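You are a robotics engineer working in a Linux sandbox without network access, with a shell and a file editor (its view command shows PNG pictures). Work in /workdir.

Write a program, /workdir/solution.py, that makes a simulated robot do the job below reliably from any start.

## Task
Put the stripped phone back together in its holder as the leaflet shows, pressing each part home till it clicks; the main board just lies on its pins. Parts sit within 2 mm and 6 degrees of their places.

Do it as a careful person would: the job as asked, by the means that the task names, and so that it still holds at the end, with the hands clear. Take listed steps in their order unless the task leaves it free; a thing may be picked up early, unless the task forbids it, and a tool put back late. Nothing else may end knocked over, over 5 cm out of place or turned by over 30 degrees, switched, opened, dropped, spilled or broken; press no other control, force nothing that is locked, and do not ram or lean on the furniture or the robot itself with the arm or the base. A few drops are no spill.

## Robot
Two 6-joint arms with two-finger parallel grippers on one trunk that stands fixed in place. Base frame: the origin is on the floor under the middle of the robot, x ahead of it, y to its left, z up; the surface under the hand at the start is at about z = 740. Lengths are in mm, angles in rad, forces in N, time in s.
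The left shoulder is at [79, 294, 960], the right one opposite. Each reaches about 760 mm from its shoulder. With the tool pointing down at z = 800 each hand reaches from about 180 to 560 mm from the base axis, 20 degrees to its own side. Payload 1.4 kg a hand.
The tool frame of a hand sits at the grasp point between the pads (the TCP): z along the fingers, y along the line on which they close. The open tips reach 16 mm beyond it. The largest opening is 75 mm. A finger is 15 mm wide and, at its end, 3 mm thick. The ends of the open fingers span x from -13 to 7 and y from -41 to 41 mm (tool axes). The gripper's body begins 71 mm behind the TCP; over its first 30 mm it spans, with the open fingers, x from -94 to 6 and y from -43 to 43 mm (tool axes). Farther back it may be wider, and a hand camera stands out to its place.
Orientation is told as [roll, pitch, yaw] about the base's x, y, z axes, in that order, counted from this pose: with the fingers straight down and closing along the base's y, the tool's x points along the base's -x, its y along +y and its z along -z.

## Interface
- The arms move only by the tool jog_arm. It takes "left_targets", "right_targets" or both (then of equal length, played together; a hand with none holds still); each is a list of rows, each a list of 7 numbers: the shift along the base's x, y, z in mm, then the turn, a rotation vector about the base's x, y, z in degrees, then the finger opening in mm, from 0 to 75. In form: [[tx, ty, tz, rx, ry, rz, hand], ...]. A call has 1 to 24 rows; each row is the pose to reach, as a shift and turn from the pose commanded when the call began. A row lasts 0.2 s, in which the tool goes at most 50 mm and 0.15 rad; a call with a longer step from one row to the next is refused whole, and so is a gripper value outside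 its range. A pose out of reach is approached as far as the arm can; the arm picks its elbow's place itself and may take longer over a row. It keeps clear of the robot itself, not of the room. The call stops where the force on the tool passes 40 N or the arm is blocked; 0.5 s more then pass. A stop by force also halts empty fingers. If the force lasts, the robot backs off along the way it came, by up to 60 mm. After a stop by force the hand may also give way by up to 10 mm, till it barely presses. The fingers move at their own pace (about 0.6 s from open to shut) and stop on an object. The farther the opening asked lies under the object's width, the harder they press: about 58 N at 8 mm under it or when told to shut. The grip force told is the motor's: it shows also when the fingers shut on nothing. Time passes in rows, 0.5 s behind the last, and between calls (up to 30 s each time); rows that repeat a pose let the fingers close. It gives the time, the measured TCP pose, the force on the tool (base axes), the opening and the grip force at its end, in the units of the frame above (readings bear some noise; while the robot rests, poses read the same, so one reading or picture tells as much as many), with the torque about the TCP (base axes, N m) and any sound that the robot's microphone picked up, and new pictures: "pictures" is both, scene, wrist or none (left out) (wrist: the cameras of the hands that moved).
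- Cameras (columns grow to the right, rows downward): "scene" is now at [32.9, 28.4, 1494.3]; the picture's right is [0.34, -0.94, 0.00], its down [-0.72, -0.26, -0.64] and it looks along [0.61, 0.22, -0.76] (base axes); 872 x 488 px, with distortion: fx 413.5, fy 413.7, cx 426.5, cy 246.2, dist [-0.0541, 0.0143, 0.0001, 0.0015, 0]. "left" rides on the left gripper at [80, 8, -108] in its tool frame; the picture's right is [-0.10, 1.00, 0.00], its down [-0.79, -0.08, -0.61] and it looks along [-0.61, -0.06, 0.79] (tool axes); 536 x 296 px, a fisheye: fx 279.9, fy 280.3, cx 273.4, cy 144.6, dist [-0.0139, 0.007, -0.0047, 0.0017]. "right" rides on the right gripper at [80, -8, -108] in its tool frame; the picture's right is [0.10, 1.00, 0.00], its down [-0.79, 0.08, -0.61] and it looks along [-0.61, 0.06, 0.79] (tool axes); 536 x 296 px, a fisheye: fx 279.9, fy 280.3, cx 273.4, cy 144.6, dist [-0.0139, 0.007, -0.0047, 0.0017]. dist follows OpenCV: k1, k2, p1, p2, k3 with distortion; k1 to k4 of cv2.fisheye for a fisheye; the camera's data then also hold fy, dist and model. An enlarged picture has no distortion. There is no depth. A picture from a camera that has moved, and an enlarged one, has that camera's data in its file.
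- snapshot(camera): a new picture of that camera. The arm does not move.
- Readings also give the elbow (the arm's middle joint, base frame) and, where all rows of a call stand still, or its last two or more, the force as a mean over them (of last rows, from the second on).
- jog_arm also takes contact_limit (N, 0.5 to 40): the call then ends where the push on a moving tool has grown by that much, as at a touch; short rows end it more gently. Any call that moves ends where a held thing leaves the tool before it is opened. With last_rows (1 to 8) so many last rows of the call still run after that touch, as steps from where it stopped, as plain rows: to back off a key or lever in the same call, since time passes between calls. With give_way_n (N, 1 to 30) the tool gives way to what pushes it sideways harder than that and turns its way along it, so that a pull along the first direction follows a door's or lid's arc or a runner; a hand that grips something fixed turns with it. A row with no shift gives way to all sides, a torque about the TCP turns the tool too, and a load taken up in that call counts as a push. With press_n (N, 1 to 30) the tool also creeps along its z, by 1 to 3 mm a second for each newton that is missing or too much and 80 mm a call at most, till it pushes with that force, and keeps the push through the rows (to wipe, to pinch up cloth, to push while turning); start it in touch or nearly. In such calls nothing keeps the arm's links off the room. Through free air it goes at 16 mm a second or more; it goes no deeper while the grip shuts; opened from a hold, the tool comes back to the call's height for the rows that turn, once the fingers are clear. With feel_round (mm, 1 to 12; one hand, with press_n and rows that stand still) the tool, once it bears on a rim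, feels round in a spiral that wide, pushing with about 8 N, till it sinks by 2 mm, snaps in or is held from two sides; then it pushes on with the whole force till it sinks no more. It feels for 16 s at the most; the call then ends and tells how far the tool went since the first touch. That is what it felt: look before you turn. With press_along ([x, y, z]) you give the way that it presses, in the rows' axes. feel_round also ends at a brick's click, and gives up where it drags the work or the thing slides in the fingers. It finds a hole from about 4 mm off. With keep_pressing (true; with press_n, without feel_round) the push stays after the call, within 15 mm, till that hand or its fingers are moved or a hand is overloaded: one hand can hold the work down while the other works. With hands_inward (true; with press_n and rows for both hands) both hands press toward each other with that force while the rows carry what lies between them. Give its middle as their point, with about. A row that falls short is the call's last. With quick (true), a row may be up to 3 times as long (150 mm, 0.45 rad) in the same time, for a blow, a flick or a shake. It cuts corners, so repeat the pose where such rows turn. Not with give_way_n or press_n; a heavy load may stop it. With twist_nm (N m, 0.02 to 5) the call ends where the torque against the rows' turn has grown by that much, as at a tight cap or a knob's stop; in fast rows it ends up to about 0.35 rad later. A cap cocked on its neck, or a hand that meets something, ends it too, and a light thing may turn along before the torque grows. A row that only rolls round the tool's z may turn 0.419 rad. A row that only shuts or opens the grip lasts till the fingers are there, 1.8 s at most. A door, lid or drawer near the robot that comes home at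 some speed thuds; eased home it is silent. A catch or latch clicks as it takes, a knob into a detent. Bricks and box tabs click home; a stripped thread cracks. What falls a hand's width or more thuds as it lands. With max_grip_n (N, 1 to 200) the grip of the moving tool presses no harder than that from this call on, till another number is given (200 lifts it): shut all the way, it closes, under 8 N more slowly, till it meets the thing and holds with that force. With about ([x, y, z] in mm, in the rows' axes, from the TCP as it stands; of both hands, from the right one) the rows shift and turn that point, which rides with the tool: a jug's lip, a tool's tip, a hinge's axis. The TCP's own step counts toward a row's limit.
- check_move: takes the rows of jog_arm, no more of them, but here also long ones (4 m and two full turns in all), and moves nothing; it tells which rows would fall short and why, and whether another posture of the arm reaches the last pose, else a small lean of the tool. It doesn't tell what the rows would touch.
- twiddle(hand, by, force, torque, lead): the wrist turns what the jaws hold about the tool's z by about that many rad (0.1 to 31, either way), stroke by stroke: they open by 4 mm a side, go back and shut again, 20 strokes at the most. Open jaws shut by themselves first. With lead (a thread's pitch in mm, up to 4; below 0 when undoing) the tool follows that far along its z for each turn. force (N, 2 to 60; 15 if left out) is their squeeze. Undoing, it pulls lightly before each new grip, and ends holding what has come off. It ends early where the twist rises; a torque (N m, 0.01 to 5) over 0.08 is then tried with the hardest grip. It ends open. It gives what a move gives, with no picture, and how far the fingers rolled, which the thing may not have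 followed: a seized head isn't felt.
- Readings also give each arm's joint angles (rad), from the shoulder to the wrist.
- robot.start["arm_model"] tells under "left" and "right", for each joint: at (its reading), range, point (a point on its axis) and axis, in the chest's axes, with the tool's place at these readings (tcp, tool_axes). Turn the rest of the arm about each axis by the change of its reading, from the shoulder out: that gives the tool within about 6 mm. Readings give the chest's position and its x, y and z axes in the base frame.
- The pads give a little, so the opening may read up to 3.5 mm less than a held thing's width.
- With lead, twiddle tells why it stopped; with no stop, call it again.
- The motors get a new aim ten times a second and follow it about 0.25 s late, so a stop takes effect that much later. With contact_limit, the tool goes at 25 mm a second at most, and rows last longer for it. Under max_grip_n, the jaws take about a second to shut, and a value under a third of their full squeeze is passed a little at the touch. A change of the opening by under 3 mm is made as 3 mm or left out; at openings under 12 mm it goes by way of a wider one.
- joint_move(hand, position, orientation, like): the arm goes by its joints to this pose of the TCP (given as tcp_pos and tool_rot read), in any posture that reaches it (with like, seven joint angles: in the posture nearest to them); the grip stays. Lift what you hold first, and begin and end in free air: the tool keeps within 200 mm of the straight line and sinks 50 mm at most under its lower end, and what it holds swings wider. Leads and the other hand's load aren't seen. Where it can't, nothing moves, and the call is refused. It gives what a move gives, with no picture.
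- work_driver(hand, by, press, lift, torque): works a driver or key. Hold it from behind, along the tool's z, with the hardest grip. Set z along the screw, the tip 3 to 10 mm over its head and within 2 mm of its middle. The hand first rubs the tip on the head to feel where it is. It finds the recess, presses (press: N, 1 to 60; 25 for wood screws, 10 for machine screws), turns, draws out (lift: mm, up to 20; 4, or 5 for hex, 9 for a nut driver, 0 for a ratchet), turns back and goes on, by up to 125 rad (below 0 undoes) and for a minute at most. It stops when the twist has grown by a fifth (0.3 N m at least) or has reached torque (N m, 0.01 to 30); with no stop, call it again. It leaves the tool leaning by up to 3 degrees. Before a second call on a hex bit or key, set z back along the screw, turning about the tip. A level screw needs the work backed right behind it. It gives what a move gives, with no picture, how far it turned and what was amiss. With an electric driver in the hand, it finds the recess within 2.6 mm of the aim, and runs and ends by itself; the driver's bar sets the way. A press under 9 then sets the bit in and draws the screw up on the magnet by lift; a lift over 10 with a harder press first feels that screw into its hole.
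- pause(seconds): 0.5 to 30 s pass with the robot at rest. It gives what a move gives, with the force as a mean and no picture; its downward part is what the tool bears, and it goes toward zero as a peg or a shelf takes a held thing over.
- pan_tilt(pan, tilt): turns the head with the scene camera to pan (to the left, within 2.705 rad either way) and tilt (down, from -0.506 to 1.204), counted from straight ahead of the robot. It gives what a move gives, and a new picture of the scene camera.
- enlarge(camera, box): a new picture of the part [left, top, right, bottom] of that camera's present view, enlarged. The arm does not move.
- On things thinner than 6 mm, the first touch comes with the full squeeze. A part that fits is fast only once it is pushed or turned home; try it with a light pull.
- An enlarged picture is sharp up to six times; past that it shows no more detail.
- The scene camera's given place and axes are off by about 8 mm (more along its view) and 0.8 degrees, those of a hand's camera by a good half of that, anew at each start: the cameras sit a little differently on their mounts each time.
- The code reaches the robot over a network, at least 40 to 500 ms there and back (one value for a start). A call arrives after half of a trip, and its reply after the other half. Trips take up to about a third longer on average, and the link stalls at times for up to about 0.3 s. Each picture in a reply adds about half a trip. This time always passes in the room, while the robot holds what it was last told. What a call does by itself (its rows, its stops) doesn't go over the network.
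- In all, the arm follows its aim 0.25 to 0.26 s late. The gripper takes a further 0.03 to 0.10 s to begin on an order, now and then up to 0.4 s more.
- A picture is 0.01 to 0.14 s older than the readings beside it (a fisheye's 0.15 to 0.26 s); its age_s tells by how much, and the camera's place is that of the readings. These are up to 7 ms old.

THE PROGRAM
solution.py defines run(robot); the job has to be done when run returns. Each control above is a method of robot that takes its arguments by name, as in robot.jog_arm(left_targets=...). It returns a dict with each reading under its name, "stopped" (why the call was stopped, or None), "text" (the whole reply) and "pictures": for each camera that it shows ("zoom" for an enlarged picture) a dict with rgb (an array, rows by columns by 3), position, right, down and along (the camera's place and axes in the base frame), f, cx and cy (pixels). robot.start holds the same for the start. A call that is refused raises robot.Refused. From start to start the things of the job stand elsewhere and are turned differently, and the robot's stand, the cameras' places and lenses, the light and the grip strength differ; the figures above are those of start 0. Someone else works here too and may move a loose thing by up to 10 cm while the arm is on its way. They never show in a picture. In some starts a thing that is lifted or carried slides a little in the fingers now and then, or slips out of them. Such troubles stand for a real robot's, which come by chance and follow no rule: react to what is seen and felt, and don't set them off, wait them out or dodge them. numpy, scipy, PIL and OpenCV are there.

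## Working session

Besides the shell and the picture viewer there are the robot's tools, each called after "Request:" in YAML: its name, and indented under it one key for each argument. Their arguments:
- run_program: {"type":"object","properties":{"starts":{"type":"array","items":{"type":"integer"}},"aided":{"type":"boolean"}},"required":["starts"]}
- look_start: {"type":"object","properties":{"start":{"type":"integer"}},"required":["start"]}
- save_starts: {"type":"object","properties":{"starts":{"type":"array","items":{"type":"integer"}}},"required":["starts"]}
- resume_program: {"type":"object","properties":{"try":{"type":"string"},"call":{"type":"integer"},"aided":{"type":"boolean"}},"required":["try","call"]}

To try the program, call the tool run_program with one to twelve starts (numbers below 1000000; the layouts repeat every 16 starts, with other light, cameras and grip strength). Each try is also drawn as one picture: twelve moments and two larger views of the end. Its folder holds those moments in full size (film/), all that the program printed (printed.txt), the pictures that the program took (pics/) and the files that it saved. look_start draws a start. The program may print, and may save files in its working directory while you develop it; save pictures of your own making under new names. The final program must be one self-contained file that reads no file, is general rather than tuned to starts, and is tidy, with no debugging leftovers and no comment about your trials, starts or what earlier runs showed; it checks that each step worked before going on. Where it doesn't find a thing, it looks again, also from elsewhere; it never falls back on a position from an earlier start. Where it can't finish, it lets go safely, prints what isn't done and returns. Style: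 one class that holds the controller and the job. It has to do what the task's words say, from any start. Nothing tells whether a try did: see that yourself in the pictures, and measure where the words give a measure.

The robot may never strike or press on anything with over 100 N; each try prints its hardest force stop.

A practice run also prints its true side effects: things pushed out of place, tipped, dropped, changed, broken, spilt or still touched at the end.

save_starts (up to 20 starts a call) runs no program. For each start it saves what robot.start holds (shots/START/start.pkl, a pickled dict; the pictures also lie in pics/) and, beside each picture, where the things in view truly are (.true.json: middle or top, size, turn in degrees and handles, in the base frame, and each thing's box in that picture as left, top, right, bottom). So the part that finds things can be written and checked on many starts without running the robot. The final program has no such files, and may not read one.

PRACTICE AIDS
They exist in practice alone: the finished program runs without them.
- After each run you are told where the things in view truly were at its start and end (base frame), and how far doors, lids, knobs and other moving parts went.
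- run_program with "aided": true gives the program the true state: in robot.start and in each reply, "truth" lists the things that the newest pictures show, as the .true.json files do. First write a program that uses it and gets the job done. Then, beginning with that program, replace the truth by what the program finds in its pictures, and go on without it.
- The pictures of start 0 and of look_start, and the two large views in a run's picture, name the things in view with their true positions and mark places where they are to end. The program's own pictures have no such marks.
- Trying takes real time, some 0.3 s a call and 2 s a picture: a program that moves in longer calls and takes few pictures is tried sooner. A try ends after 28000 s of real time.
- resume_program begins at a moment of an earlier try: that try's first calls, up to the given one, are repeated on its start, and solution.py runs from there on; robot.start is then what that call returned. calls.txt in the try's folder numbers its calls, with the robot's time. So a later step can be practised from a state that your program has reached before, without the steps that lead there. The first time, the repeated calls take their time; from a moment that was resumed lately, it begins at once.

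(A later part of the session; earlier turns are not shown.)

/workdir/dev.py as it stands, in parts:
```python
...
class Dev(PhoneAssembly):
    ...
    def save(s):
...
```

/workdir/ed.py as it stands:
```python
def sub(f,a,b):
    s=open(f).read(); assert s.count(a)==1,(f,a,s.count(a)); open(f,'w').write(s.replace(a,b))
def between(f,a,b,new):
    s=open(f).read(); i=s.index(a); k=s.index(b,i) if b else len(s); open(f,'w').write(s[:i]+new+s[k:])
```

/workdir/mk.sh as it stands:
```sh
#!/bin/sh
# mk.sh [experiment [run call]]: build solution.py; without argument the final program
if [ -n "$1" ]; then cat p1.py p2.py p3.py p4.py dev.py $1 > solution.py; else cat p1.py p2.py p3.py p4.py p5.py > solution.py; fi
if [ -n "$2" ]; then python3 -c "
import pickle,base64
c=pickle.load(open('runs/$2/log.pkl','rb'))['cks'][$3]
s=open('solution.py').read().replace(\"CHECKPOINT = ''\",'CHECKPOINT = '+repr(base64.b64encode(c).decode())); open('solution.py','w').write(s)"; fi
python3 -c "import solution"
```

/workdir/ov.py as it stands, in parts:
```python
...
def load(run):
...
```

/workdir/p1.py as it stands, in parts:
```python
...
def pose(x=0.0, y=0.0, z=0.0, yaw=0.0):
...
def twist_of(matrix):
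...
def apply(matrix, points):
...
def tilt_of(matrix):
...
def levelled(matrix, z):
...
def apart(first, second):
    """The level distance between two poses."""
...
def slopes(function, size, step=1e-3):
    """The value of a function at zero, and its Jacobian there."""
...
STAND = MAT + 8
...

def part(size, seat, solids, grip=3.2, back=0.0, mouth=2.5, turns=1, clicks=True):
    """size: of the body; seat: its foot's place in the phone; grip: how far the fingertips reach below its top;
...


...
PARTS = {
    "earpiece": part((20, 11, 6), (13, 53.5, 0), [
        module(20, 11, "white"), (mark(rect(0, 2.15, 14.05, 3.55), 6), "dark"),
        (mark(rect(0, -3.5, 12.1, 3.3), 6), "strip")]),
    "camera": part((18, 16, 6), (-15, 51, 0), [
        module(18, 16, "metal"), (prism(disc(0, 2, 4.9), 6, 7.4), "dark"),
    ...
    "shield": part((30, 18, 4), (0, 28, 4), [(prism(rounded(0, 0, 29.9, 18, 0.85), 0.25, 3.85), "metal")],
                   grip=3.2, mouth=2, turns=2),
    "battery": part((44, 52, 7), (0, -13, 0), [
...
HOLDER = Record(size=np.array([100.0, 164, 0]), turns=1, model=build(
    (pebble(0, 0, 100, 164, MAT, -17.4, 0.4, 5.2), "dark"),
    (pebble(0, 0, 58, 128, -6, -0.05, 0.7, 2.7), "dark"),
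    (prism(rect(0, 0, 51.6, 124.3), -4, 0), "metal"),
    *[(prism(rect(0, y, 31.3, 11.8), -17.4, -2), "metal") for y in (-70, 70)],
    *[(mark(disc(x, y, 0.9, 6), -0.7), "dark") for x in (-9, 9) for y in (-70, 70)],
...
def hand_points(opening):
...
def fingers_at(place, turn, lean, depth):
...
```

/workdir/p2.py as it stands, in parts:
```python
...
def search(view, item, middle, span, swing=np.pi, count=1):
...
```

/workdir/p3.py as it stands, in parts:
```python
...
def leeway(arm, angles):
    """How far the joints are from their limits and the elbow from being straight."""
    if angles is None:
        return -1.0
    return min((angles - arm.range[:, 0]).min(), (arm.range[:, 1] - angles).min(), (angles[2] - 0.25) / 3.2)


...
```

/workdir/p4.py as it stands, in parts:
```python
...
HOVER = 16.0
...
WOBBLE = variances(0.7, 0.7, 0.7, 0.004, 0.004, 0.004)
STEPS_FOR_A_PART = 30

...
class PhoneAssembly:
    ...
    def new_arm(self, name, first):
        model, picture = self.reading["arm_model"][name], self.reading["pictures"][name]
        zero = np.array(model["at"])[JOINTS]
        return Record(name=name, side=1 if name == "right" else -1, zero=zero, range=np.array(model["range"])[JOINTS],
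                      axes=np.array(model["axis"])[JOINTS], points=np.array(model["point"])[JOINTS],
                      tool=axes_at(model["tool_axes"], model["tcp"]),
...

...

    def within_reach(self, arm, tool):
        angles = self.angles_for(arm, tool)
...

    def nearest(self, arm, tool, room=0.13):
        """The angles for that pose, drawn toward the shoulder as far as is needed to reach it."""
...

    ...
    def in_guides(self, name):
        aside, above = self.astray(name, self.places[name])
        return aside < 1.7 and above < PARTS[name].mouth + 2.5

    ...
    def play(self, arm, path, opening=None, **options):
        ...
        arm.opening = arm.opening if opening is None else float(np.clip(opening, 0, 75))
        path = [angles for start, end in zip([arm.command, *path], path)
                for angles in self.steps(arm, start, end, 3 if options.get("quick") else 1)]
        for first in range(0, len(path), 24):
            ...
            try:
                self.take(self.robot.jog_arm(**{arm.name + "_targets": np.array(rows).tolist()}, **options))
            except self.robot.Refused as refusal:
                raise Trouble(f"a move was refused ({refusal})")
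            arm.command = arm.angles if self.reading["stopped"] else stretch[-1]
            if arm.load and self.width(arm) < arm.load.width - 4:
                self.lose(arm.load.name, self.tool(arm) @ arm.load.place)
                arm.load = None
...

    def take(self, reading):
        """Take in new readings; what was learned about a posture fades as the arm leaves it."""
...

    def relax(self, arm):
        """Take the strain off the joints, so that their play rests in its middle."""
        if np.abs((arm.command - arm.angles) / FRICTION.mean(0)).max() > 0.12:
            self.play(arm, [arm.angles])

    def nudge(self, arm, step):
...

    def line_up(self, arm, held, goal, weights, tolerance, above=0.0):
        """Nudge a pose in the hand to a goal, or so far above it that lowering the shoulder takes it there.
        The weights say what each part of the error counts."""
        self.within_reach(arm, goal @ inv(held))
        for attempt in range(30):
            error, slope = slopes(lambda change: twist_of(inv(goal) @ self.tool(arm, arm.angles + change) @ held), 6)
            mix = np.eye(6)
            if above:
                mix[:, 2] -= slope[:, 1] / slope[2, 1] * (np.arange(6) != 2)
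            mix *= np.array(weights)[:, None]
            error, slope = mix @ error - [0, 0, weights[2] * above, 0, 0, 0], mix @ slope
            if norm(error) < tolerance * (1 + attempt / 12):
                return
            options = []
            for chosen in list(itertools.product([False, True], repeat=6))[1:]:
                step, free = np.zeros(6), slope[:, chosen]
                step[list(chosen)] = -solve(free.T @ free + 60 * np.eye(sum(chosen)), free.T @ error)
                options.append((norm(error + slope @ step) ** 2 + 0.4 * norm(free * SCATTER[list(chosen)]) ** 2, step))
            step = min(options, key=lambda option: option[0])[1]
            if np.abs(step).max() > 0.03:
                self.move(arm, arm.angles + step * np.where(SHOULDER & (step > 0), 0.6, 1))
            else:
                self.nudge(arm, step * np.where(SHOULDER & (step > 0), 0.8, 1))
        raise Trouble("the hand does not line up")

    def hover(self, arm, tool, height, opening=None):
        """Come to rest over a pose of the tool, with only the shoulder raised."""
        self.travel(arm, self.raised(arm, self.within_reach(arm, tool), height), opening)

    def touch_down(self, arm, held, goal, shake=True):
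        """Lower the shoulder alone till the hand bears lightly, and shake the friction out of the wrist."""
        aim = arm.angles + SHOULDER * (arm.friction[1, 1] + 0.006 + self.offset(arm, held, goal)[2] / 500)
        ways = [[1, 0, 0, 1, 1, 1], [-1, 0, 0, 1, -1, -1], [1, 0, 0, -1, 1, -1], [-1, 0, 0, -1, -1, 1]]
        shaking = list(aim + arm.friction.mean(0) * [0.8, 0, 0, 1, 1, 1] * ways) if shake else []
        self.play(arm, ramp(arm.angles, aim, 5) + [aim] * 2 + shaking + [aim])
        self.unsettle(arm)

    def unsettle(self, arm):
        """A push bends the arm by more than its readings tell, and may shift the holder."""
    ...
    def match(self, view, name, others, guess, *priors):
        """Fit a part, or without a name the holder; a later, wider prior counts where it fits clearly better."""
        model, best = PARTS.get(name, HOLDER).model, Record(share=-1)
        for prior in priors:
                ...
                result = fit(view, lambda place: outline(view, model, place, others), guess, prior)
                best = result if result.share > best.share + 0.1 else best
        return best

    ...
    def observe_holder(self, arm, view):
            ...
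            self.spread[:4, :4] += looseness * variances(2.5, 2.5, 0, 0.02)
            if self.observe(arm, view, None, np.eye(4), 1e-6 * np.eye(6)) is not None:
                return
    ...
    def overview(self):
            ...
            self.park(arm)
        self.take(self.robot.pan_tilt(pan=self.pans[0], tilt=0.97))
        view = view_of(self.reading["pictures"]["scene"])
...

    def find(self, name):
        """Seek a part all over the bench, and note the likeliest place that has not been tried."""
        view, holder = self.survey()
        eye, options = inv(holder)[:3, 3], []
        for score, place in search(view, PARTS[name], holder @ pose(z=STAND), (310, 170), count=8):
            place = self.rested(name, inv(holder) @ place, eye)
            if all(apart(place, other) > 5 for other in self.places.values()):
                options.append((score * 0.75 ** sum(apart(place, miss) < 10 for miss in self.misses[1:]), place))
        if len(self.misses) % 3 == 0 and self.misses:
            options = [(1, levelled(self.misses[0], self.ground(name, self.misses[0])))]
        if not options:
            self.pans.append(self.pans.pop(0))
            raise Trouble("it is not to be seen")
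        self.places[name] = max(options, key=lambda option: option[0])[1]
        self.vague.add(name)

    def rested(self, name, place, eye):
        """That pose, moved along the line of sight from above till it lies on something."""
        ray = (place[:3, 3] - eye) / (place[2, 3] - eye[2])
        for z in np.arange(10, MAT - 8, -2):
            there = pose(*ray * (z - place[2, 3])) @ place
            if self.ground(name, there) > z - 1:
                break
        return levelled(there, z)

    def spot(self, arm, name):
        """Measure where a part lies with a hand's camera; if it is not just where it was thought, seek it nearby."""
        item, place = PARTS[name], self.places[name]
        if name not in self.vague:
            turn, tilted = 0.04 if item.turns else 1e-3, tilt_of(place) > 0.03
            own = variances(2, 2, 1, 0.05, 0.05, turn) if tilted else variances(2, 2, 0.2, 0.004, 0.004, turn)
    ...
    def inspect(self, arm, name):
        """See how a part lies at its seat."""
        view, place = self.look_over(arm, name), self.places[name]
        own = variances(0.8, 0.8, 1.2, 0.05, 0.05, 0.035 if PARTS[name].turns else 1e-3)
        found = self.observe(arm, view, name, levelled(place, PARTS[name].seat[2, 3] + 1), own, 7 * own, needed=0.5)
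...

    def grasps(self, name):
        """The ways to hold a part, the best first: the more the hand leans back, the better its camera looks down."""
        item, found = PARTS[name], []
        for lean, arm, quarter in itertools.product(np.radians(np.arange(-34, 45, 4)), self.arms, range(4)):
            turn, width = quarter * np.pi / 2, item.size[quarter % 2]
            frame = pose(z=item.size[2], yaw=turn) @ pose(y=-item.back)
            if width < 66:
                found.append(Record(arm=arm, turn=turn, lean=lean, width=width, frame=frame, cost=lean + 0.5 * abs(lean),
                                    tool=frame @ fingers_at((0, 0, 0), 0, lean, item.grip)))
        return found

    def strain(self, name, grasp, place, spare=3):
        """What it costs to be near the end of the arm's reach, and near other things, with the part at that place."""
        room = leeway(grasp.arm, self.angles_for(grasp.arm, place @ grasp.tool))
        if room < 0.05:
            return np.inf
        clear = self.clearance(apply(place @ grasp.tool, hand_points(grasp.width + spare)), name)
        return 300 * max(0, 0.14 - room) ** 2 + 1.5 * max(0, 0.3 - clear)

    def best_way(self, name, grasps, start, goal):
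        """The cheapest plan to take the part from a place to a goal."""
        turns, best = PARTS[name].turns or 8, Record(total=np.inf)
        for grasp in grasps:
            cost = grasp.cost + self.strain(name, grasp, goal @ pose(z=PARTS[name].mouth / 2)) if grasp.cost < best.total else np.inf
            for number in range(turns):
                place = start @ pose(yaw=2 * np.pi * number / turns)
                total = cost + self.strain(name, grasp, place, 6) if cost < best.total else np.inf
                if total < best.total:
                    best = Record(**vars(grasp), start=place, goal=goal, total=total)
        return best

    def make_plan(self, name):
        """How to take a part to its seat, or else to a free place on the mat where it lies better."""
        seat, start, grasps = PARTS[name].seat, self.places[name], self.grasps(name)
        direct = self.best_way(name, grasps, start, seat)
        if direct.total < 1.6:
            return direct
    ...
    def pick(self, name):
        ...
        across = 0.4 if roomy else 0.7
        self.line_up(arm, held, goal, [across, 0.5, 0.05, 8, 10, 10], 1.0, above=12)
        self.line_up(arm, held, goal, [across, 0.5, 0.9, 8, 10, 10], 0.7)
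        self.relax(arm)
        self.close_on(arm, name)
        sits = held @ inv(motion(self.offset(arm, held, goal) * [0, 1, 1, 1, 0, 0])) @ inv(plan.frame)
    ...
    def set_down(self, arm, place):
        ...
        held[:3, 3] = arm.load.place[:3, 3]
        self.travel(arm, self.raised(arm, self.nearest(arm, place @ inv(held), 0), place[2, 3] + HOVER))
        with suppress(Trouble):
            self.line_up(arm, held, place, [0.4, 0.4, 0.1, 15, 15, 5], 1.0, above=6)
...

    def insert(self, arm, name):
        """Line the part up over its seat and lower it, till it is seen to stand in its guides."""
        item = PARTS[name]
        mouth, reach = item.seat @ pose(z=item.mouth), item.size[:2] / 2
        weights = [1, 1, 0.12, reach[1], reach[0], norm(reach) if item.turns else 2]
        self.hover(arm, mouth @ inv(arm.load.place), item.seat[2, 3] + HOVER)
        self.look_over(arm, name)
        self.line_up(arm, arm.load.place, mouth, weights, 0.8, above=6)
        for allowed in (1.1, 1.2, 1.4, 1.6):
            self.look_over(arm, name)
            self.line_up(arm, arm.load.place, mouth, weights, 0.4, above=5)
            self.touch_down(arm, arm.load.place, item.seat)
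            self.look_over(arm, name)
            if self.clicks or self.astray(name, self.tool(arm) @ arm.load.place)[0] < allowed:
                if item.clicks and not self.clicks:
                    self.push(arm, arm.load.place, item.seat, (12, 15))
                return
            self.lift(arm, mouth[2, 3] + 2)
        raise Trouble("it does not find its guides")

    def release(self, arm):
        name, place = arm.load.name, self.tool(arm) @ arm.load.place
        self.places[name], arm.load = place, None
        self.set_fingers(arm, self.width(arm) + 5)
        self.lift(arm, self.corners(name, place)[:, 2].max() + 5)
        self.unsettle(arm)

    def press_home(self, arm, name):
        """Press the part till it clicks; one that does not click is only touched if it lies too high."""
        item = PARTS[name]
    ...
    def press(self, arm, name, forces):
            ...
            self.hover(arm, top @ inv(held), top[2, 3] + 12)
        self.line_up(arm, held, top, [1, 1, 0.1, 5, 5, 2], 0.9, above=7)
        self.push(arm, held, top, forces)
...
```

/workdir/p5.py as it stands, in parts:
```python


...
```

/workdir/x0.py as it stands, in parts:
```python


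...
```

```bash
cd /workdir && cp p4.py p4_v4.py
python3 - <<'E'
from ed import *
# kinematics
sub('p3.py','''    """How far the joints are from their limits and the elbow from being straight."""
    if angles is None:
        return -1.0
    return min((angles - arm.range[:, 0]).min(), (arm.range[:, 1] - angles).min(), (angles[2] - 0.25) / 3.2)''',
'''    """How far the joints are from the ends of their working range; the elbow needs three times as much."""
    if angles is None:
        return -1.0
    return (np.minimum(angles - arm.low, arm.high - angles) / [1, 1, 3, 1, 1, 1]).min()''')
sub('p4.py','''        zero = np.array(model["at"])[JOINTS]
        return Record(name=name, side=1 if name == "right" else -1, zero=zero, range=np.array(model["range"])[JOINTS],
''','''        zero, (low, high) = np.array(model["at"])[JOINTS], np.array(model["range"])[JOINTS].T
        return Record(name=name, side=1 if name == "right" else -1, zero=zero,
                      low=low + [0.12, 0.12, 0.35, 0.12, 0.12, 0.12], high=high - 0.12,
''')
between('p4.py','    def within_reach(','    def nearest(','')
sub('p4.py','''        path = [angles for start, end in zip([arm.command, *path], path)
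''','''        path = list(np.clip(path, arm.low - 0.06, arm.high + 0.06))
        path = [angles for start, end in zip([arm.command, *path], path)
''')
sub('p4.py','''            try:
                self.take(self.robot.jog_arm(**{arm.name + "_targets": np.array(rows).tolist()}, **options))
            except self.robot.Refused as refusal:
                raise Trouble(f"a move was refused ({refusal})")
            arm.command = arm.angles if self.reading["stopped"] else stretch[-1]
''','''            self.order("jog_arm", **{arm.name + "_targets": np.array(rows).tolist()}, **options)
            arm.command = arm.angles if self.reading["stopped"] else stretch[-1]
            if "out of reach" in self.reading["text"]:
                self.anchor(arm)
                raise Trouble(f"the {arm.name} arm fell short")
''')
sub('p4.py','''    def take(self, reading):''','''    def anchor(self, arm):
        """Command the pose that the arm has, so that it is known again from where the rows count."""
        arm.command = arm.angles
        self.order("joint_move", hand=arm.name, position=self.reading[arm.name + "_tcp_pos"],
                   orientation=self.reading[arm.name + "_tool_rot"], like=self.reading[arm.name + "_joint angles"])

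    def order(self, control, **arguments):
        try:
            self.take(getattr(self.robot, control)(**arguments))
        except self.robot.Refused as refusal:
            raise Trouble(f"a move was refused ({refusal})") from refusal

    def take(self, reading):''')
sub('p4.py','self.take(self.robot.pan_tilt(pan=self.pans[0], tilt=0.97))','self.order("pan_tilt", pan=self.pans[0], tilt=0.97)')
sub('p4.py','''    def relax(self, arm):
        """Take the strain off the joints, so that their play rests in its middle."""
        if np.abs((arm.command - arm.angles) / FRICTION.mean(0)).max() > 0.12:
            self.play(arm, [arm.angles])
''','''    def strained(self, arm):
        return np.abs((arm.command - arm.angles) / FRICTION.mean(0)).max() > 0.15

    def relax(self, arm):
        """Take the strain off the joints, so that their play rests in its middle."""
        if self.strained(arm):
            self.play(arm, [arm.angles])
''')
between('p4.py','    def line_up(','    def touch_down(','''    def line_up(self, arm, held, goal, weights, tolerance, above=0.0):
        """Nudge a pose in the hand to a goal, or so far above it that lowering the shoulder takes it there.
        The weights say what each part of the error counts. It ends where no nudge promises to gain the tolerance."""
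        for attempt in range(24):
            error, slope = slopes(lambda change: twist_of(inv(goal) @ self.tool(arm, arm.angles + change) @ held), 6)
            mix = np.eye(6)
            if above:
                mix[:, 2] -= slope[:, 1] / slope[2, 1] * (np.arange(6) != 2)
            mix *= np.array(weights)[:, None]
            error, slope = mix @ error - [0, 0, weights[2] * above, 0, 0, 0], mix @ slope
            left, step = min(self.corrections(arm, error, slope), key=lambda option: option[0])
            if error @ error - left > (tolerance * (1 + attempt / 6)) ** 2:
                if np.abs(step).max() > 0.03:
                    self.move(arm, arm.angles + step * np.where(SHOULDER & (step > 0), 0.6, 1))
                else:
                    self.nudge(arm, step * np.where(SHOULDER & (step > 0), 0.8, 1))
            elif norm(error) > 2.5 + tolerance:
                break
            elif self.strained(arm):
                self.relax(arm)
            else:
                return
        raise Trouble("the hand does not line up")

    def corrections(self, arm, error, slope):
        """For each choice of joints that can go so far: the squared error to be expected after their step, and it."""
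        yield error @ error, np.zeros(6)
        for chosen in map(np.array, itertools.islice(itertools.product([False, True], repeat=6), 1, None)):
            step, free = np.zeros(6), slope[:, chosen]
            step[chosen] = -solve(free.T @ free + 60 * np.eye(chosen.sum()), free.T @ error)
            if np.where(step > 0, arm.angles + step < arm.high, arm.angles + step > arm.low)[chosen].all():
                yield norm(error + slope @ step) ** 2 + 0.4 * norm(free * SCATTER[chosen]) ** 2, step

    def hover(self, arm, tool, height, opening=None):
        """Come to rest over a pose of the tool, with only the shoulder raised."""
        self.travel(arm, self.raised(arm, self.nearest(arm, tool, 0), height), opening)

''')
# vision
sub('p4.py','''        model, best = PARTS.get(name, HOLDER).model, Record(share=-1)''','''        model, best = PARTS.get(name, HOLDER).model, Record(share=-1, count=1)''')
sub('p4.py','''                best = result if result.share > best.share + 0.1 else best
''','''                if result.share > best.share + 0.1 and result.share * result.count >= best.share * best.count:
                    best = result
''')
sub('p4.py','self.observe(arm, view, None, np.eye(4), 1e-6 * np.eye(6))','self.observe(arm, view, None, np.eye(4), 1e-6 * np.eye(6), needed=0.54)')
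sub('p4.py','''        """See how a part lies at its seat."""
''','''        """See how a part lies at its seat."""
        self.play(arm, [arm.angles], max(arm.opening, 60))
''')
sub('p4.py','''        aside, above = self.astray(name, self.places[name])
        return aside < 1.7 and above < PARTS[name].mouth + 2.5''','''        item, place = PARTS[name], self.places[name]
        aside, above = self.astray(name, place)
        return aside < 1.7 and above < item.mouth + 2.5 and (tilt_of(place) < 0.16 or not item.clicks)''')
# planning
between('p4.py','    def grasps(','    def make_plan(','''    def grasps(self, name):
        """The ways to hold a part, the best first: a hand that leans back a little sees and grips best."""
        item, found = PARTS[name], []
        turns = np.radians(np.arange(0, 360, 90 if item.turns else 15))
        for lean, arm, turn in itertools.product(np.radians(np.arange(-34, 45, 4)), self.arms, turns):
            width = item.size[int(abs(np.sin(turn)) > 0.5)]
            frame = pose(z=item.size[2], yaw=turn) @ pose(y=-item.back)
            if width < 66:
                found.append(Record(arm=arm, turn=turn, lean=lean, width=width, frame=frame,
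                                    tool=frame @ fingers_at((0, 0, 0), 0, lean, item.grip),
                                    cost=1.3 * abs(lean + 0.25) - 0.3))
        return sorted(found, key=lambda grasp: grasp.cost)

    def strain(self, name, grasp, place, spare=3.5):
        """What it costs to be near the end of the arm's reach, and near other things, with the part at that place."""
        room = leeway(grasp.arm, self.angles_for(grasp.arm, place @ grasp.tool))
        if room < 0.02:
            return np.inf
        clear = self.clearance(apply(place @ grasp.tool, hand_points(grasp.width + spare)), name)
        return 250 * max(0, 0.14 - room) ** 2 + 2.5 * max(0, 0.8 - clear)

    def best_way(self, name, grasps, start, goal):
        """The cheapest plan to take the part from a place to a goal."""
        turns, best = PARTS[name].turns or 12, Record(total=np.inf)
        for grasp in grasps:
            if grasp.cost >= best.total:
                break
            cost = grasp.cost + self.strain(name, grasp, goal @ pose(z=PARTS[name].mouth / 2))
            for number in sorted(range(turns), key=lambda number: min(number, turns - number)):
                place = start @ pose(yaw=2 * np.pi * number / turns)
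                total = cost + self.strain(name, grasp, place, 6) if cost < best.total else np.inf
                if total < best.total:
                    best = Record(**vars(grasp), start=place, goal=goal, total=total)
        return best

''')
sub('p4.py','''        self.line_up(arm, held, goal, [across, 0.5, 0.05, 8, 10, 10], 1.0, above=12)
        self.line_up(arm, held, goal, [across, 0.5, 0.9, 8, 10, 10], 0.7)
        self.relax(arm)
''','''        self.line_up(arm, held, goal, [across, 0.5, 0.05, 12, 10, 10], 0.9, above=12)
        self.line_up(arm, held, goal, [across, 0.5, 0.9, 10, 10, 10], 0.5)
''')
sub('p4.py','''        self.travel(arm, self.raised(arm, self.nearest(arm, place @ inv(held), 0), place[2, 3] + HOVER))
''','''        self.hover(arm, place @ inv(held), place[2, 3] + HOVER)
''')
between('p4.py','    def insert(','    def press_home(','''    def insert(self, arm, name):
        """Line the part up over its seat and lower it, till it is seen to stand in its guides."""
        item = PARTS[name]
        mouth, reach = item.seat @ pose(z=item.mouth), item.size[:2] / 2
        weights = [1, 1, 0.12, max(reach[1], 14), reach[0], norm(reach) if item.turns else 2]
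        self.hover(arm, mouth @ self.plan.tool, item.seat[2, 3] + HOVER)
        self.look_over(arm, name)
        self.line_up(arm, arm.load.place, mouth, weights, 0.7, above=6)
        for allowed in (1.0, 1.1, 1.3, 1.5):
            self.look_over(arm, name)
            self.line_up(arm, arm.load.place, mouth, weights, 0.25, above=5)
            self.touch_down(arm, arm.load.place, item.seat)
            self.look_over(arm, name)
            if self.clicks or self.astray(name, self.tool(arm) @ arm.load.place)[0] < allowed:
                if item.size.min() > 6 and not self.clicks:
                    self.push(arm, arm.load.place, item.seat, (12, 15))
                return
            self.lift(arm, mouth[2, 3] + 2)
        raise Trouble("it does not find its guides")

    def release(self, arm):
        self.relax(arm)
        name, place = arm.load.name, self.tool(arm) @ arm.load.place
        self.places[name], arm.load = place, None
        self.set_fingers(arm, self.width(arm) + 4.2)
        self.lift(arm, self.corners(name, place)[:, 2].max() + 5)
        self.unsettle(arm)

''')
sub('p4.py','self.line_up(arm, held, top, [1, 1, 0.1, 5, 5, 2], 0.9, above=7)','self.line_up(arm, held, top, [1, 1, 0.1, 5, 5, 2], 0.7, above=7)')
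sub('p1.py','def part(size, seat, solids, grip=3.2,','def part(size, seat, solids, grip=3.5,')
sub('p1.py','grip=3.2, mouth=2, turns=2)','grip=2.8, back=-1.5, mouth=2, turns=2)')
E
cat > t6.py <<'E'
import pickle,sys,time,numpy as np
exec(open('p1.py').read()+open('p2.py').read()+open('p3.py').read()+open('p4.py').read())
np.set_printoptions(precision=2,suppress=True,linewidth=200)
for s in sys.argv[1:]:
    D=pickle.load(open(f'runs/{s}/log.pkl','rb'))
    k=min(c for c in D['cks'] if all(a.calibrated for a in pickle.loads(D['cks'][c])['arms']))
    j=PhoneAssembly.__new__(PhoneAssembly); j.__dict__.update(pickle.loads(D['cks'][k])); print(s)
    for a in j.arms:
        if hasattr(a,'range'): a.low=a.range[:,0]+[0.12, 0.12, 0.35, 0.12, 0.12, 0.12]; a.high=a.range[:,1]-0.12
    for name in PARTS:
        t=time.process_time(); g=j.make_plan(name); a=j.angles_for(g.arm,g.goal@g.tool); b=j.angles_for(g.arm,g.start@g.tool)
        print('  %-14s'%name,g.arm.name[0],round(np.degrees(g.turn)),round(np.degrees(g.lean)),'tot %.2f room %.2f %.2f'%(g.total,leeway(g.arm,a),leeway(g.arm,b)),a[2:],'clear',[float(round(j.clearance(apply(g.goal@pose(z=PARTS[name].mouth/2)@g.tool,hand_points(g.width+s)),name),1)) for s in (0,3.5)],'relay' if g.goal is not PARTS[name].seat else '','%.1fs'%(time.process_time()-t))
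        j.places[name]=PARTS[name].seat
E
python3 t6.py 022_start0 022_start4 022_start14 022_start15
```

```text
022_start0
  earpiece       r 0 30 tot 0.71 room 0.14 0.25 [0.81 0.71 1.81 0.44] clear [0.9, 0.9]  1.2s
  camera         l 0 38 tot 0.90 room 0.13 0.29 [0.78 0.63 1.91 0.44] clear [0.9, 0.9]  1.3s
  charging port  r 0 10 tot 0.25 room 0.17 0.16 [0.89 1.02 1.66 0.56] clear [0.9, 0.9]  0.5s
  motor          l 75 -2 tot -0.02 room 0.14 0.29 [0.8  1.21 1.52 1.79] clear [0.9, 0.9]  2.3s
  loudspeaker    r 90 2 tot 0.13 room 0.13 0.32 [ 0.76  1.2   1.54 -0.96] clear [0.9, 0.9]  0.4s
  main board     l 0 38 tot 0.89 room 0.17 0.29 [0.91 0.58 1.93 0.48] clear [0.9, 0.9]  1.2s
  shield         r 0 34 tot 0.80 room 0.24 0.16 [1.11 0.51 1.87 0.48] clear [1.8, 1.6]  1.2s
  battery        r 0 18 tot 0.43 room 0.16 0.26 [0.86 0.91 1.73 0.53] clear [1.2, 1.2]  0.7s
  back cover     l 0 26 tot 0.65 room 0.13 0.30 [0.77 0.87 1.82 0.55] clear [3.2, 4.7]  0.5s
022_start4
  earpiece       r 0 30 tot 0.71 room 0.16 0.27 [0.87 0.67 1.78 0.45] clear [0.9, 0.9]  1.2s
  camera         l 0 38 tot 0.89 room 0.17 0.31 [0.89 0.54 1.93 0.41] clear [0.9, 0.9]  1.2s
  charging port  r 0 6 tot 0.24 room 0.12 0.16 [0.76 1.13 1.59 0.56] clear [0.9, 0.9]  0.5s
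  motor          l 75 -2 tot -0.02 room 0.17 0.31 [0.91 1.12 1.53 1.76] clear [0.9, 0.9]  2.0s
  loudspeaker    r 90 2 tot 0.07 room 0.15 0.33 [ 0.83  1.15  1.5  -0.95] clear [0.9, 0.9]  0.4s
  main board     l 0 34 tot 0.80 room 0.14 0.30 [0.81 0.66 1.91 0.46] clear [0.9, 0.9]  1.1s
  shield         r 0 34 tot 0.80 room 0.26 0.17 [1.15 0.47 1.83 0.48] clear [1.8, 1.6]  1.2s
  battery        r 0 18 tot 0.43 room 0.18 0.27 [0.91 0.87 1.69 0.53] clear [1.2, 1.2]  0.7s
  back cover     l 0 26 tot 0.61 room 0.16 0.32 [0.87 0.79 1.84 0.52] clear [3.2, 4.7]  0.4s
022_start14
  earpiece       r 0 22 tot 0.52 room 0.14 0.22 [0.81 0.8  1.71 0.41] clear [0.9, 0.9]  1.0s
  camera         l 0 30 tot 0.76 room 0.17 0.13 [0.91 0.61 1.85 0.5 ] clear [3.6, 3.6] relay 7.5s
  charging port  r 0 2 tot 0.07 room 0.18 0.22 [0.94 1.07 1.58 0.5 ] clear [0.9, 0.9]  0.5s
  motor          r 90 -6 tot -0.01 room 0.12 0.15 [ 0.75  1.24  1.64 -0.9 ] clear [0.8, 0.8]  2.8s
  loudspeaker    r 90 -10 tot -0.20 room 0.17 0.39 [ 0.89  1.2   1.7  -0.93] clear [0.8, 0.8]  0.2s
  main board     r 0 26 tot 0.61 room 0.26 0.14 [1.16 0.57 1.76 0.45] clear [0.9, 0.9]  1.1s
  shield         r 0 26 tot 0.61 room 0.25 0.17 [1.14 0.58 1.76 0.45] clear [1.8, 1.1]  1.3s
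  battery        r 0 10 tot 0.25 room 0.17 0.22 [0.89 0.97 1.64 0.48] clear [1.2, 1.2]  0.7s
  back cover     r 0 42 tot 1.11 room 0.38 0.12 [ 1.8  -0.03  1.92  0.46] clear [3.2, 4.7]  0.7s
022_start15
  earpiece       r 0 30 tot 0.71 room 0.16 0.27 [0.86 0.66 1.83 0.43] clear [0.9, 0.9]  1.2s
  camera         l 0 34 tot 0.85 room 0.13 0.28 [0.76 0.65 1.87 0.43] clear [0.9, 0.9]  1.2s
  charging port  r 0 6 tot 0.25 room 0.12 0.17 [0.75 1.11 1.64 0.53] clear [0.9, 0.9]  0.5s
  motor          l 75 -2 tot -0.02 room 0.17 0.32 [0.96 1.07 1.52 1.77] clear [0.9, 0.9]  2.0s
  loudspeaker    r 90 2 tot 0.07 room 0.15 0.33 [ 0.84  1.12  1.55 -0.97] clear [0.9, 0.9]  0.4s
  main board     l 0 34 tot 0.80 room 0.16 0.29 [0.88 0.6  1.89 0.47] clear [0.9, 0.9]  1.1s
  shield         l 0 34 tot 0.80 room 0.16 0.30 [0.86 0.62 1.89 0.47] clear [1.8, 1.6]  1.3s
  battery        r 0 18 tot 0.43 room 0.17 0.27 [0.91 0.86 1.74 0.51] clear [1.2, 1.2]  0.7s
  back cover     l 0 26 tot 0.61 room 0.18 0.38 [0.93 0.73 1.83 0.53] clear [3.2, 4.7]  0.5s
```

```bash
cd /workdir && python3 - <<'E'
from ed import *
between('p4.py','    def find(self','    def rested(','''    def find(self, name):
        """Seek a part all over the bench, and note the likeliest place: near where it was, and not yet tried."""
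        view, holder = self.survey()
        eye, options = inv(holder)[:3, 3], []
        if self.misses:
            options.append((0.8, levelled(self.misses[0], self.ground(name, self.misses[0]))))
        found = search(view, PARTS[name], holder @ pose(z=STAND), (310, 170), count=8)
        for score, place in found:
            place = self.rested(name, inv(holder) @ place, eye)
            if not any(self.mistaken(place, other) for other in self.places):
                way = apart(place, self.misses[0]) if self.misses else 0
                options.append((score / found[0][0] * np.exp(-way / 500), place))
        if not options:
            self.pans.append(self.pans.pop(0))
            raise Trouble("it is not to be seen")
        tries = [sum(apart(place, miss) < 10 for miss in self.misses[1:]) for _, place in options]
        self.places[name] = options[np.argmax([score * 0.6 ** tried for (score, _), tried in zip(options, tries)])][1]
        self.vague.add(name)

    def mistaken(self, place, other):
        """Whether what was seen at that place is rather this other part, or a mark on it."""
        reach = 4 if other in self.done else PARTS[other].size[:2] / 2
        return (np.abs(apply(inv(self.places[other]), place[:3, 3])[:2]) < reach).all()

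''')
sub('p4.py','''            if width < 66:
                found.append(Record(arm=arm, turn=turn, lean=lean, width=width, frame=frame,
                                    tool=frame @ fingers_at((0, 0, 0), 0, lean, item.grip),
                                    cost=1.3 * abs(lean + 0.25) - 0.3))
''','''            in_vain = len(self.misses) > 1 and arm is self.plan.arm and np.cos(turn - self.plan.turn) > 0.7
            if width < 66:
                found.append(Record(arm=arm, turn=turn, lean=lean, width=width, frame=frame,
                                    tool=frame @ fingers_at((0, 0, 0), 0, lean, item.grip),
                                    cost=1.3 * abs(lean + 0.25) - 0.3 + 0.6 * in_vain))
''')
sub('p4.py','''        """The ways to hold a part, the best first: a hand that leans back a little sees and grips best."""''','''        """The ways to hold a part, the best first: a hand that leans back a little sees and grips best.
        Where the part has been sought in vain, another side is preferred."""''')
sub('p4.py','in_vain = len(self.misses) > 1 and arm is','in_vain = len(self.misses) > 1 and self.plan is not None and arm is')
sub('p4.py','STEPS_FOR_A_PART = 30','STEPS_FOR_A_PART = 24')
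E
cat > x3.py <<'E'


def run(robot):
    s = Dev(robot)
    try:
        s.survey(); arm = s.arms[1]
        T = fingers_at((0, -50, 70), 0, 0.15, 0)
        s.travel(arm, s.nearest(arm, T)); s.relax(arm)
        def show(w): print(w, s.reading['time'], s.reading['right_tcp_pos'], s.reading['right_joint angles'], s.reading['right_contact_force'], s.reading['stopped'], (arm.command - arm.angles) * 1e3)
        show('before'); s.anchor(arm); show('anchored'); print(s.reading['text'][-400:])
        s.line_up(arm, np.eye(4), T @ pose(1, 2, 0), [1, 1, 1, 14, 10, 10], 0.3); show('lined')
        r = s.robot.jog_arm(right_targets=[[30, 15, 0, 0, 0, 0, 30], [60, 30, 0, 0, 0, 0, 30], [80, 40, 0, 0, 0, 0, 30]]); s.take(r); show('far'); print([k for k in r if 'reach' in k])
        s.anchor(arm); show('anchored')
        s.travel(arm, s.nearest(arm, T)); s.relax(arm); show('back')
        for d in ((1, 2, 0), (-2, 0, 1), (0, -2, 3)):
            s.line_up(arm, np.eye(4), T @ pose(*d), [1, 1, 1, 14, 10, 10], 0.3); show('lined')
    except Exception: traceback.print_exc(file=__import__('sys').stdout)
    finally: s.save()
E
./mk.sh x3.py
```

```text
(no output)
```

Request:
run_program:
  starts: [0]

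```text
start 0: the program ran to its end; ended at 64 s after 45 calls; force stops 0; side effects: none; picture: runs/023_start0/film.png
truly, at the start (base frame, mm): main board middle [464.0, 155.0, 756.0], turned -80.0 degrees; processor shield middle [535.0, 80.0, 756.0], turned -58.0 degrees; camera unit middle [595.0, 80.0, 758.0], turned -108.0 degrees; earpiece unit middle [600.0, -130.0, 757.0], turned -78.0 degrees; charging port unit middle [540.0, -133.0, 757.0], turned -160.0 degrees; loudspeaker unit middle [480.0, -130.0, 757.0], turned -65.0 degrees; vibration motor middle [475.0, 80.0, 757.0], turned -90.0 degrees; slim battery middle [560.0, -210.0, 757.0], turned -106.0 degrees; back cover middle [578.0, 165.0, 751.0], turned -90.0 degrees; clamped phone frame middle [530.0, -25.0, 765.0], turned -90.0 degrees; beige job board middle [530.0, -25.0, 748.0], turned -90.0 degrees
truly, at the end (base frame, mm): main board middle [464.0, 155.0, 756.0], turned -80.0 degrees; processor shield middle [535.0, 80.0, 756.0], turned -58.0 degrees; camera unit middle [595.0, 80.0, 758.0], turned -108.0 degrees; earpiece unit middle [600.0, -130.0, 757.0], turned -78.0 degrees; charging port unit middle [540.0, -133.0, 757.0], turned -160.0 degrees; loudspeaker unit middle [480.0, -130.0, 757.0], turned -65.0 degrees; vibration motor middle [475.0, 80.0, 757.0], turned -90.0 degrees; slim battery middle [560.0, -210.0, 757.0], turned -106.0 degrees; back cover middle [578.0, 165.0, 751.0], turned -90.0 degrees; clamped phone frame middle [530.0, -25.0, 765.0], turned -90.0 degrees; beige job board middle [530.0, -25.0, 748.0], turned -90.0 degrees; rugged phone leaflet middle [797.0, -45.0, 873.0], turned -84.0 degrees
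[4 5s]     fit#0 H 0.86 378 [-0.5 -15.3 20.9 0.9 0.5 -1.6] sd [0.05 0.62 0.89]
before 23.0 [461.7, -46.3, 877.9] [0.539, 0.93, 0.0, 0.864, 1.232, 1.644, 0.555] [-3.0, -2.0, -1.0] None [ 1.2   2.1  -3.5   2.53  1.84  1.27]
anchored 23.8 [461.6, -46.2, 877.9] [0.541, 0.93, 0.0, 0.864, 1.232, 1.644, 0.555] [-0.5, -0.5, -0.7] None [-0.28  0.21 -0.39  0.15 -0.03 -0.28]
46.2, 877.9]
right_tool_rot: [0.0, -0.138, -0.019]
right_contact_force: [-0.5, -0.5, -0.7]
right_torque: [-0.03, 0.01, 0.0]
right_opening: 75.0
right_gripper_force: 0.1
right_joint angles: [0.541, 0.93, 0.0, 0.864, 1.232, 1.644, 0.555]
right_elbow: [258.9, -180.9, 1118.0]
chest position: [0.0, 0.0, 960.0]
chest axes: [[1.0, 0.0, 0.0], [0.0, 1.0, 0.0], [0.0, 0.0, 1.0]]
head pan, tilt: [0.002, 0.97]
[14 32s]   lined 7 [0.1 -0.2 -0.4 -2.2 -7.6 0.3]
lined 31.6 [490.0, -26.3, 878.5] [0.56, 0.93, 0.0, 0.864, 1.089, 1.695, 0.576] [0.1, 1.1, 0.2] None [ 0.   -0.01  0.41 -0.4   0.    0.  ]
far 32.6 [517.2, -10.6, 886.3] [0.559, 1.199, 0.0, 0.319, 1.333, 1.695, 0.574] [-5.1, -3.1, 0.5] None [   1.73 -270.17  548.26 -247.57   -1.56   -0.93]
['right hand out of reach, approached as far as the arm can']
anchored 33.4 [517.5, -9.5, 893.4] [0.56, 1.199, 0.0, 0.291, 1.351, 1.696, 0.576] [-2.8, -1.2, 0.2] None [-1.42 15.79 -4.34  1.93  0.03  0.04]
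back 36.4 [463.9, -44.8, 876.3] [0.543, 0.937, 0.0, 0.855, 1.225, 1.655, 0.572] [-1.5, -0.8, -0.3] None [-0.9  -0.25  0.07  0.11 -0.11 -0.9 ]
[30 49s]   lined 12 [0.3 0.5 0.1 -2.6 -7.7 1.1]
lined 49.0 [489.9, -25.6, 877.9] [0.559, 0.922, 0.0, 0.883, 1.075, 1.689, 0.586] [4.0, 3.0, 0.9] None [-0.31 -1.07  1.89 -0.41  0.49 -1.21]
[37 56s]   lined 7 [0.6 -0.4 0.2 -2.1 -8.6 0.3]
lined 55.7 [492.6, -28.6, 877.2] [0.557, 0.915, 0.0, 0.901, 1.056, 1.703, 0.569] [-0.9, 0.4, 0.2] None [-0.27  0.18 -0.33  0.11 -0.07 -0.27]
[45 64s]   lined 8 [0.5 -0.2 1.3 -1.8 -9.0 0.2]
lined 63.7 [491.2, -30.4, 873.9] [0.559, 0.897, 0.0, 0.944, 1.025, 1.714, 0.569] [-0.7, -0.4, -0.4] None [ 0.38  0.79 -0.67  0.21  0.65  2.31]
calls 45 zooms 1 sim 63.7 real 79 cpu 13
```

```bash
cd /workdir && python3 - <<'E'
from ed import *
between('p4.py','    def corrections(','    def hover(','''    def corrections(self, arm, error, slope):
        """For each choice of joints: the squared error to be expected after their best step, and that step."""
        least, most = np.minimum(arm.low - arm.angles, 0), np.maximum(arm.high - arm.angles, 0)
        for chosen in map(np.array, itertools.product([False, True], repeat=6)):
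            step, free = np.zeros(6), chosen.copy()
            for _ in range(2):
                share = slope[:, free]
                step[free] = -solve(share.T @ share + 60 * np.eye(free.sum()), share.T @ (error + slope @ (step * ~free)))
                free &= (least < step) & (step < most)
                step = np.clip(step, least, most)
            yield norm(error + slope @ step) ** 2 + 0.4 * norm(slope * SCATTER * chosen) ** 2, step

''')
E
./mk.sh x0.py
```

```text
(no output)
```

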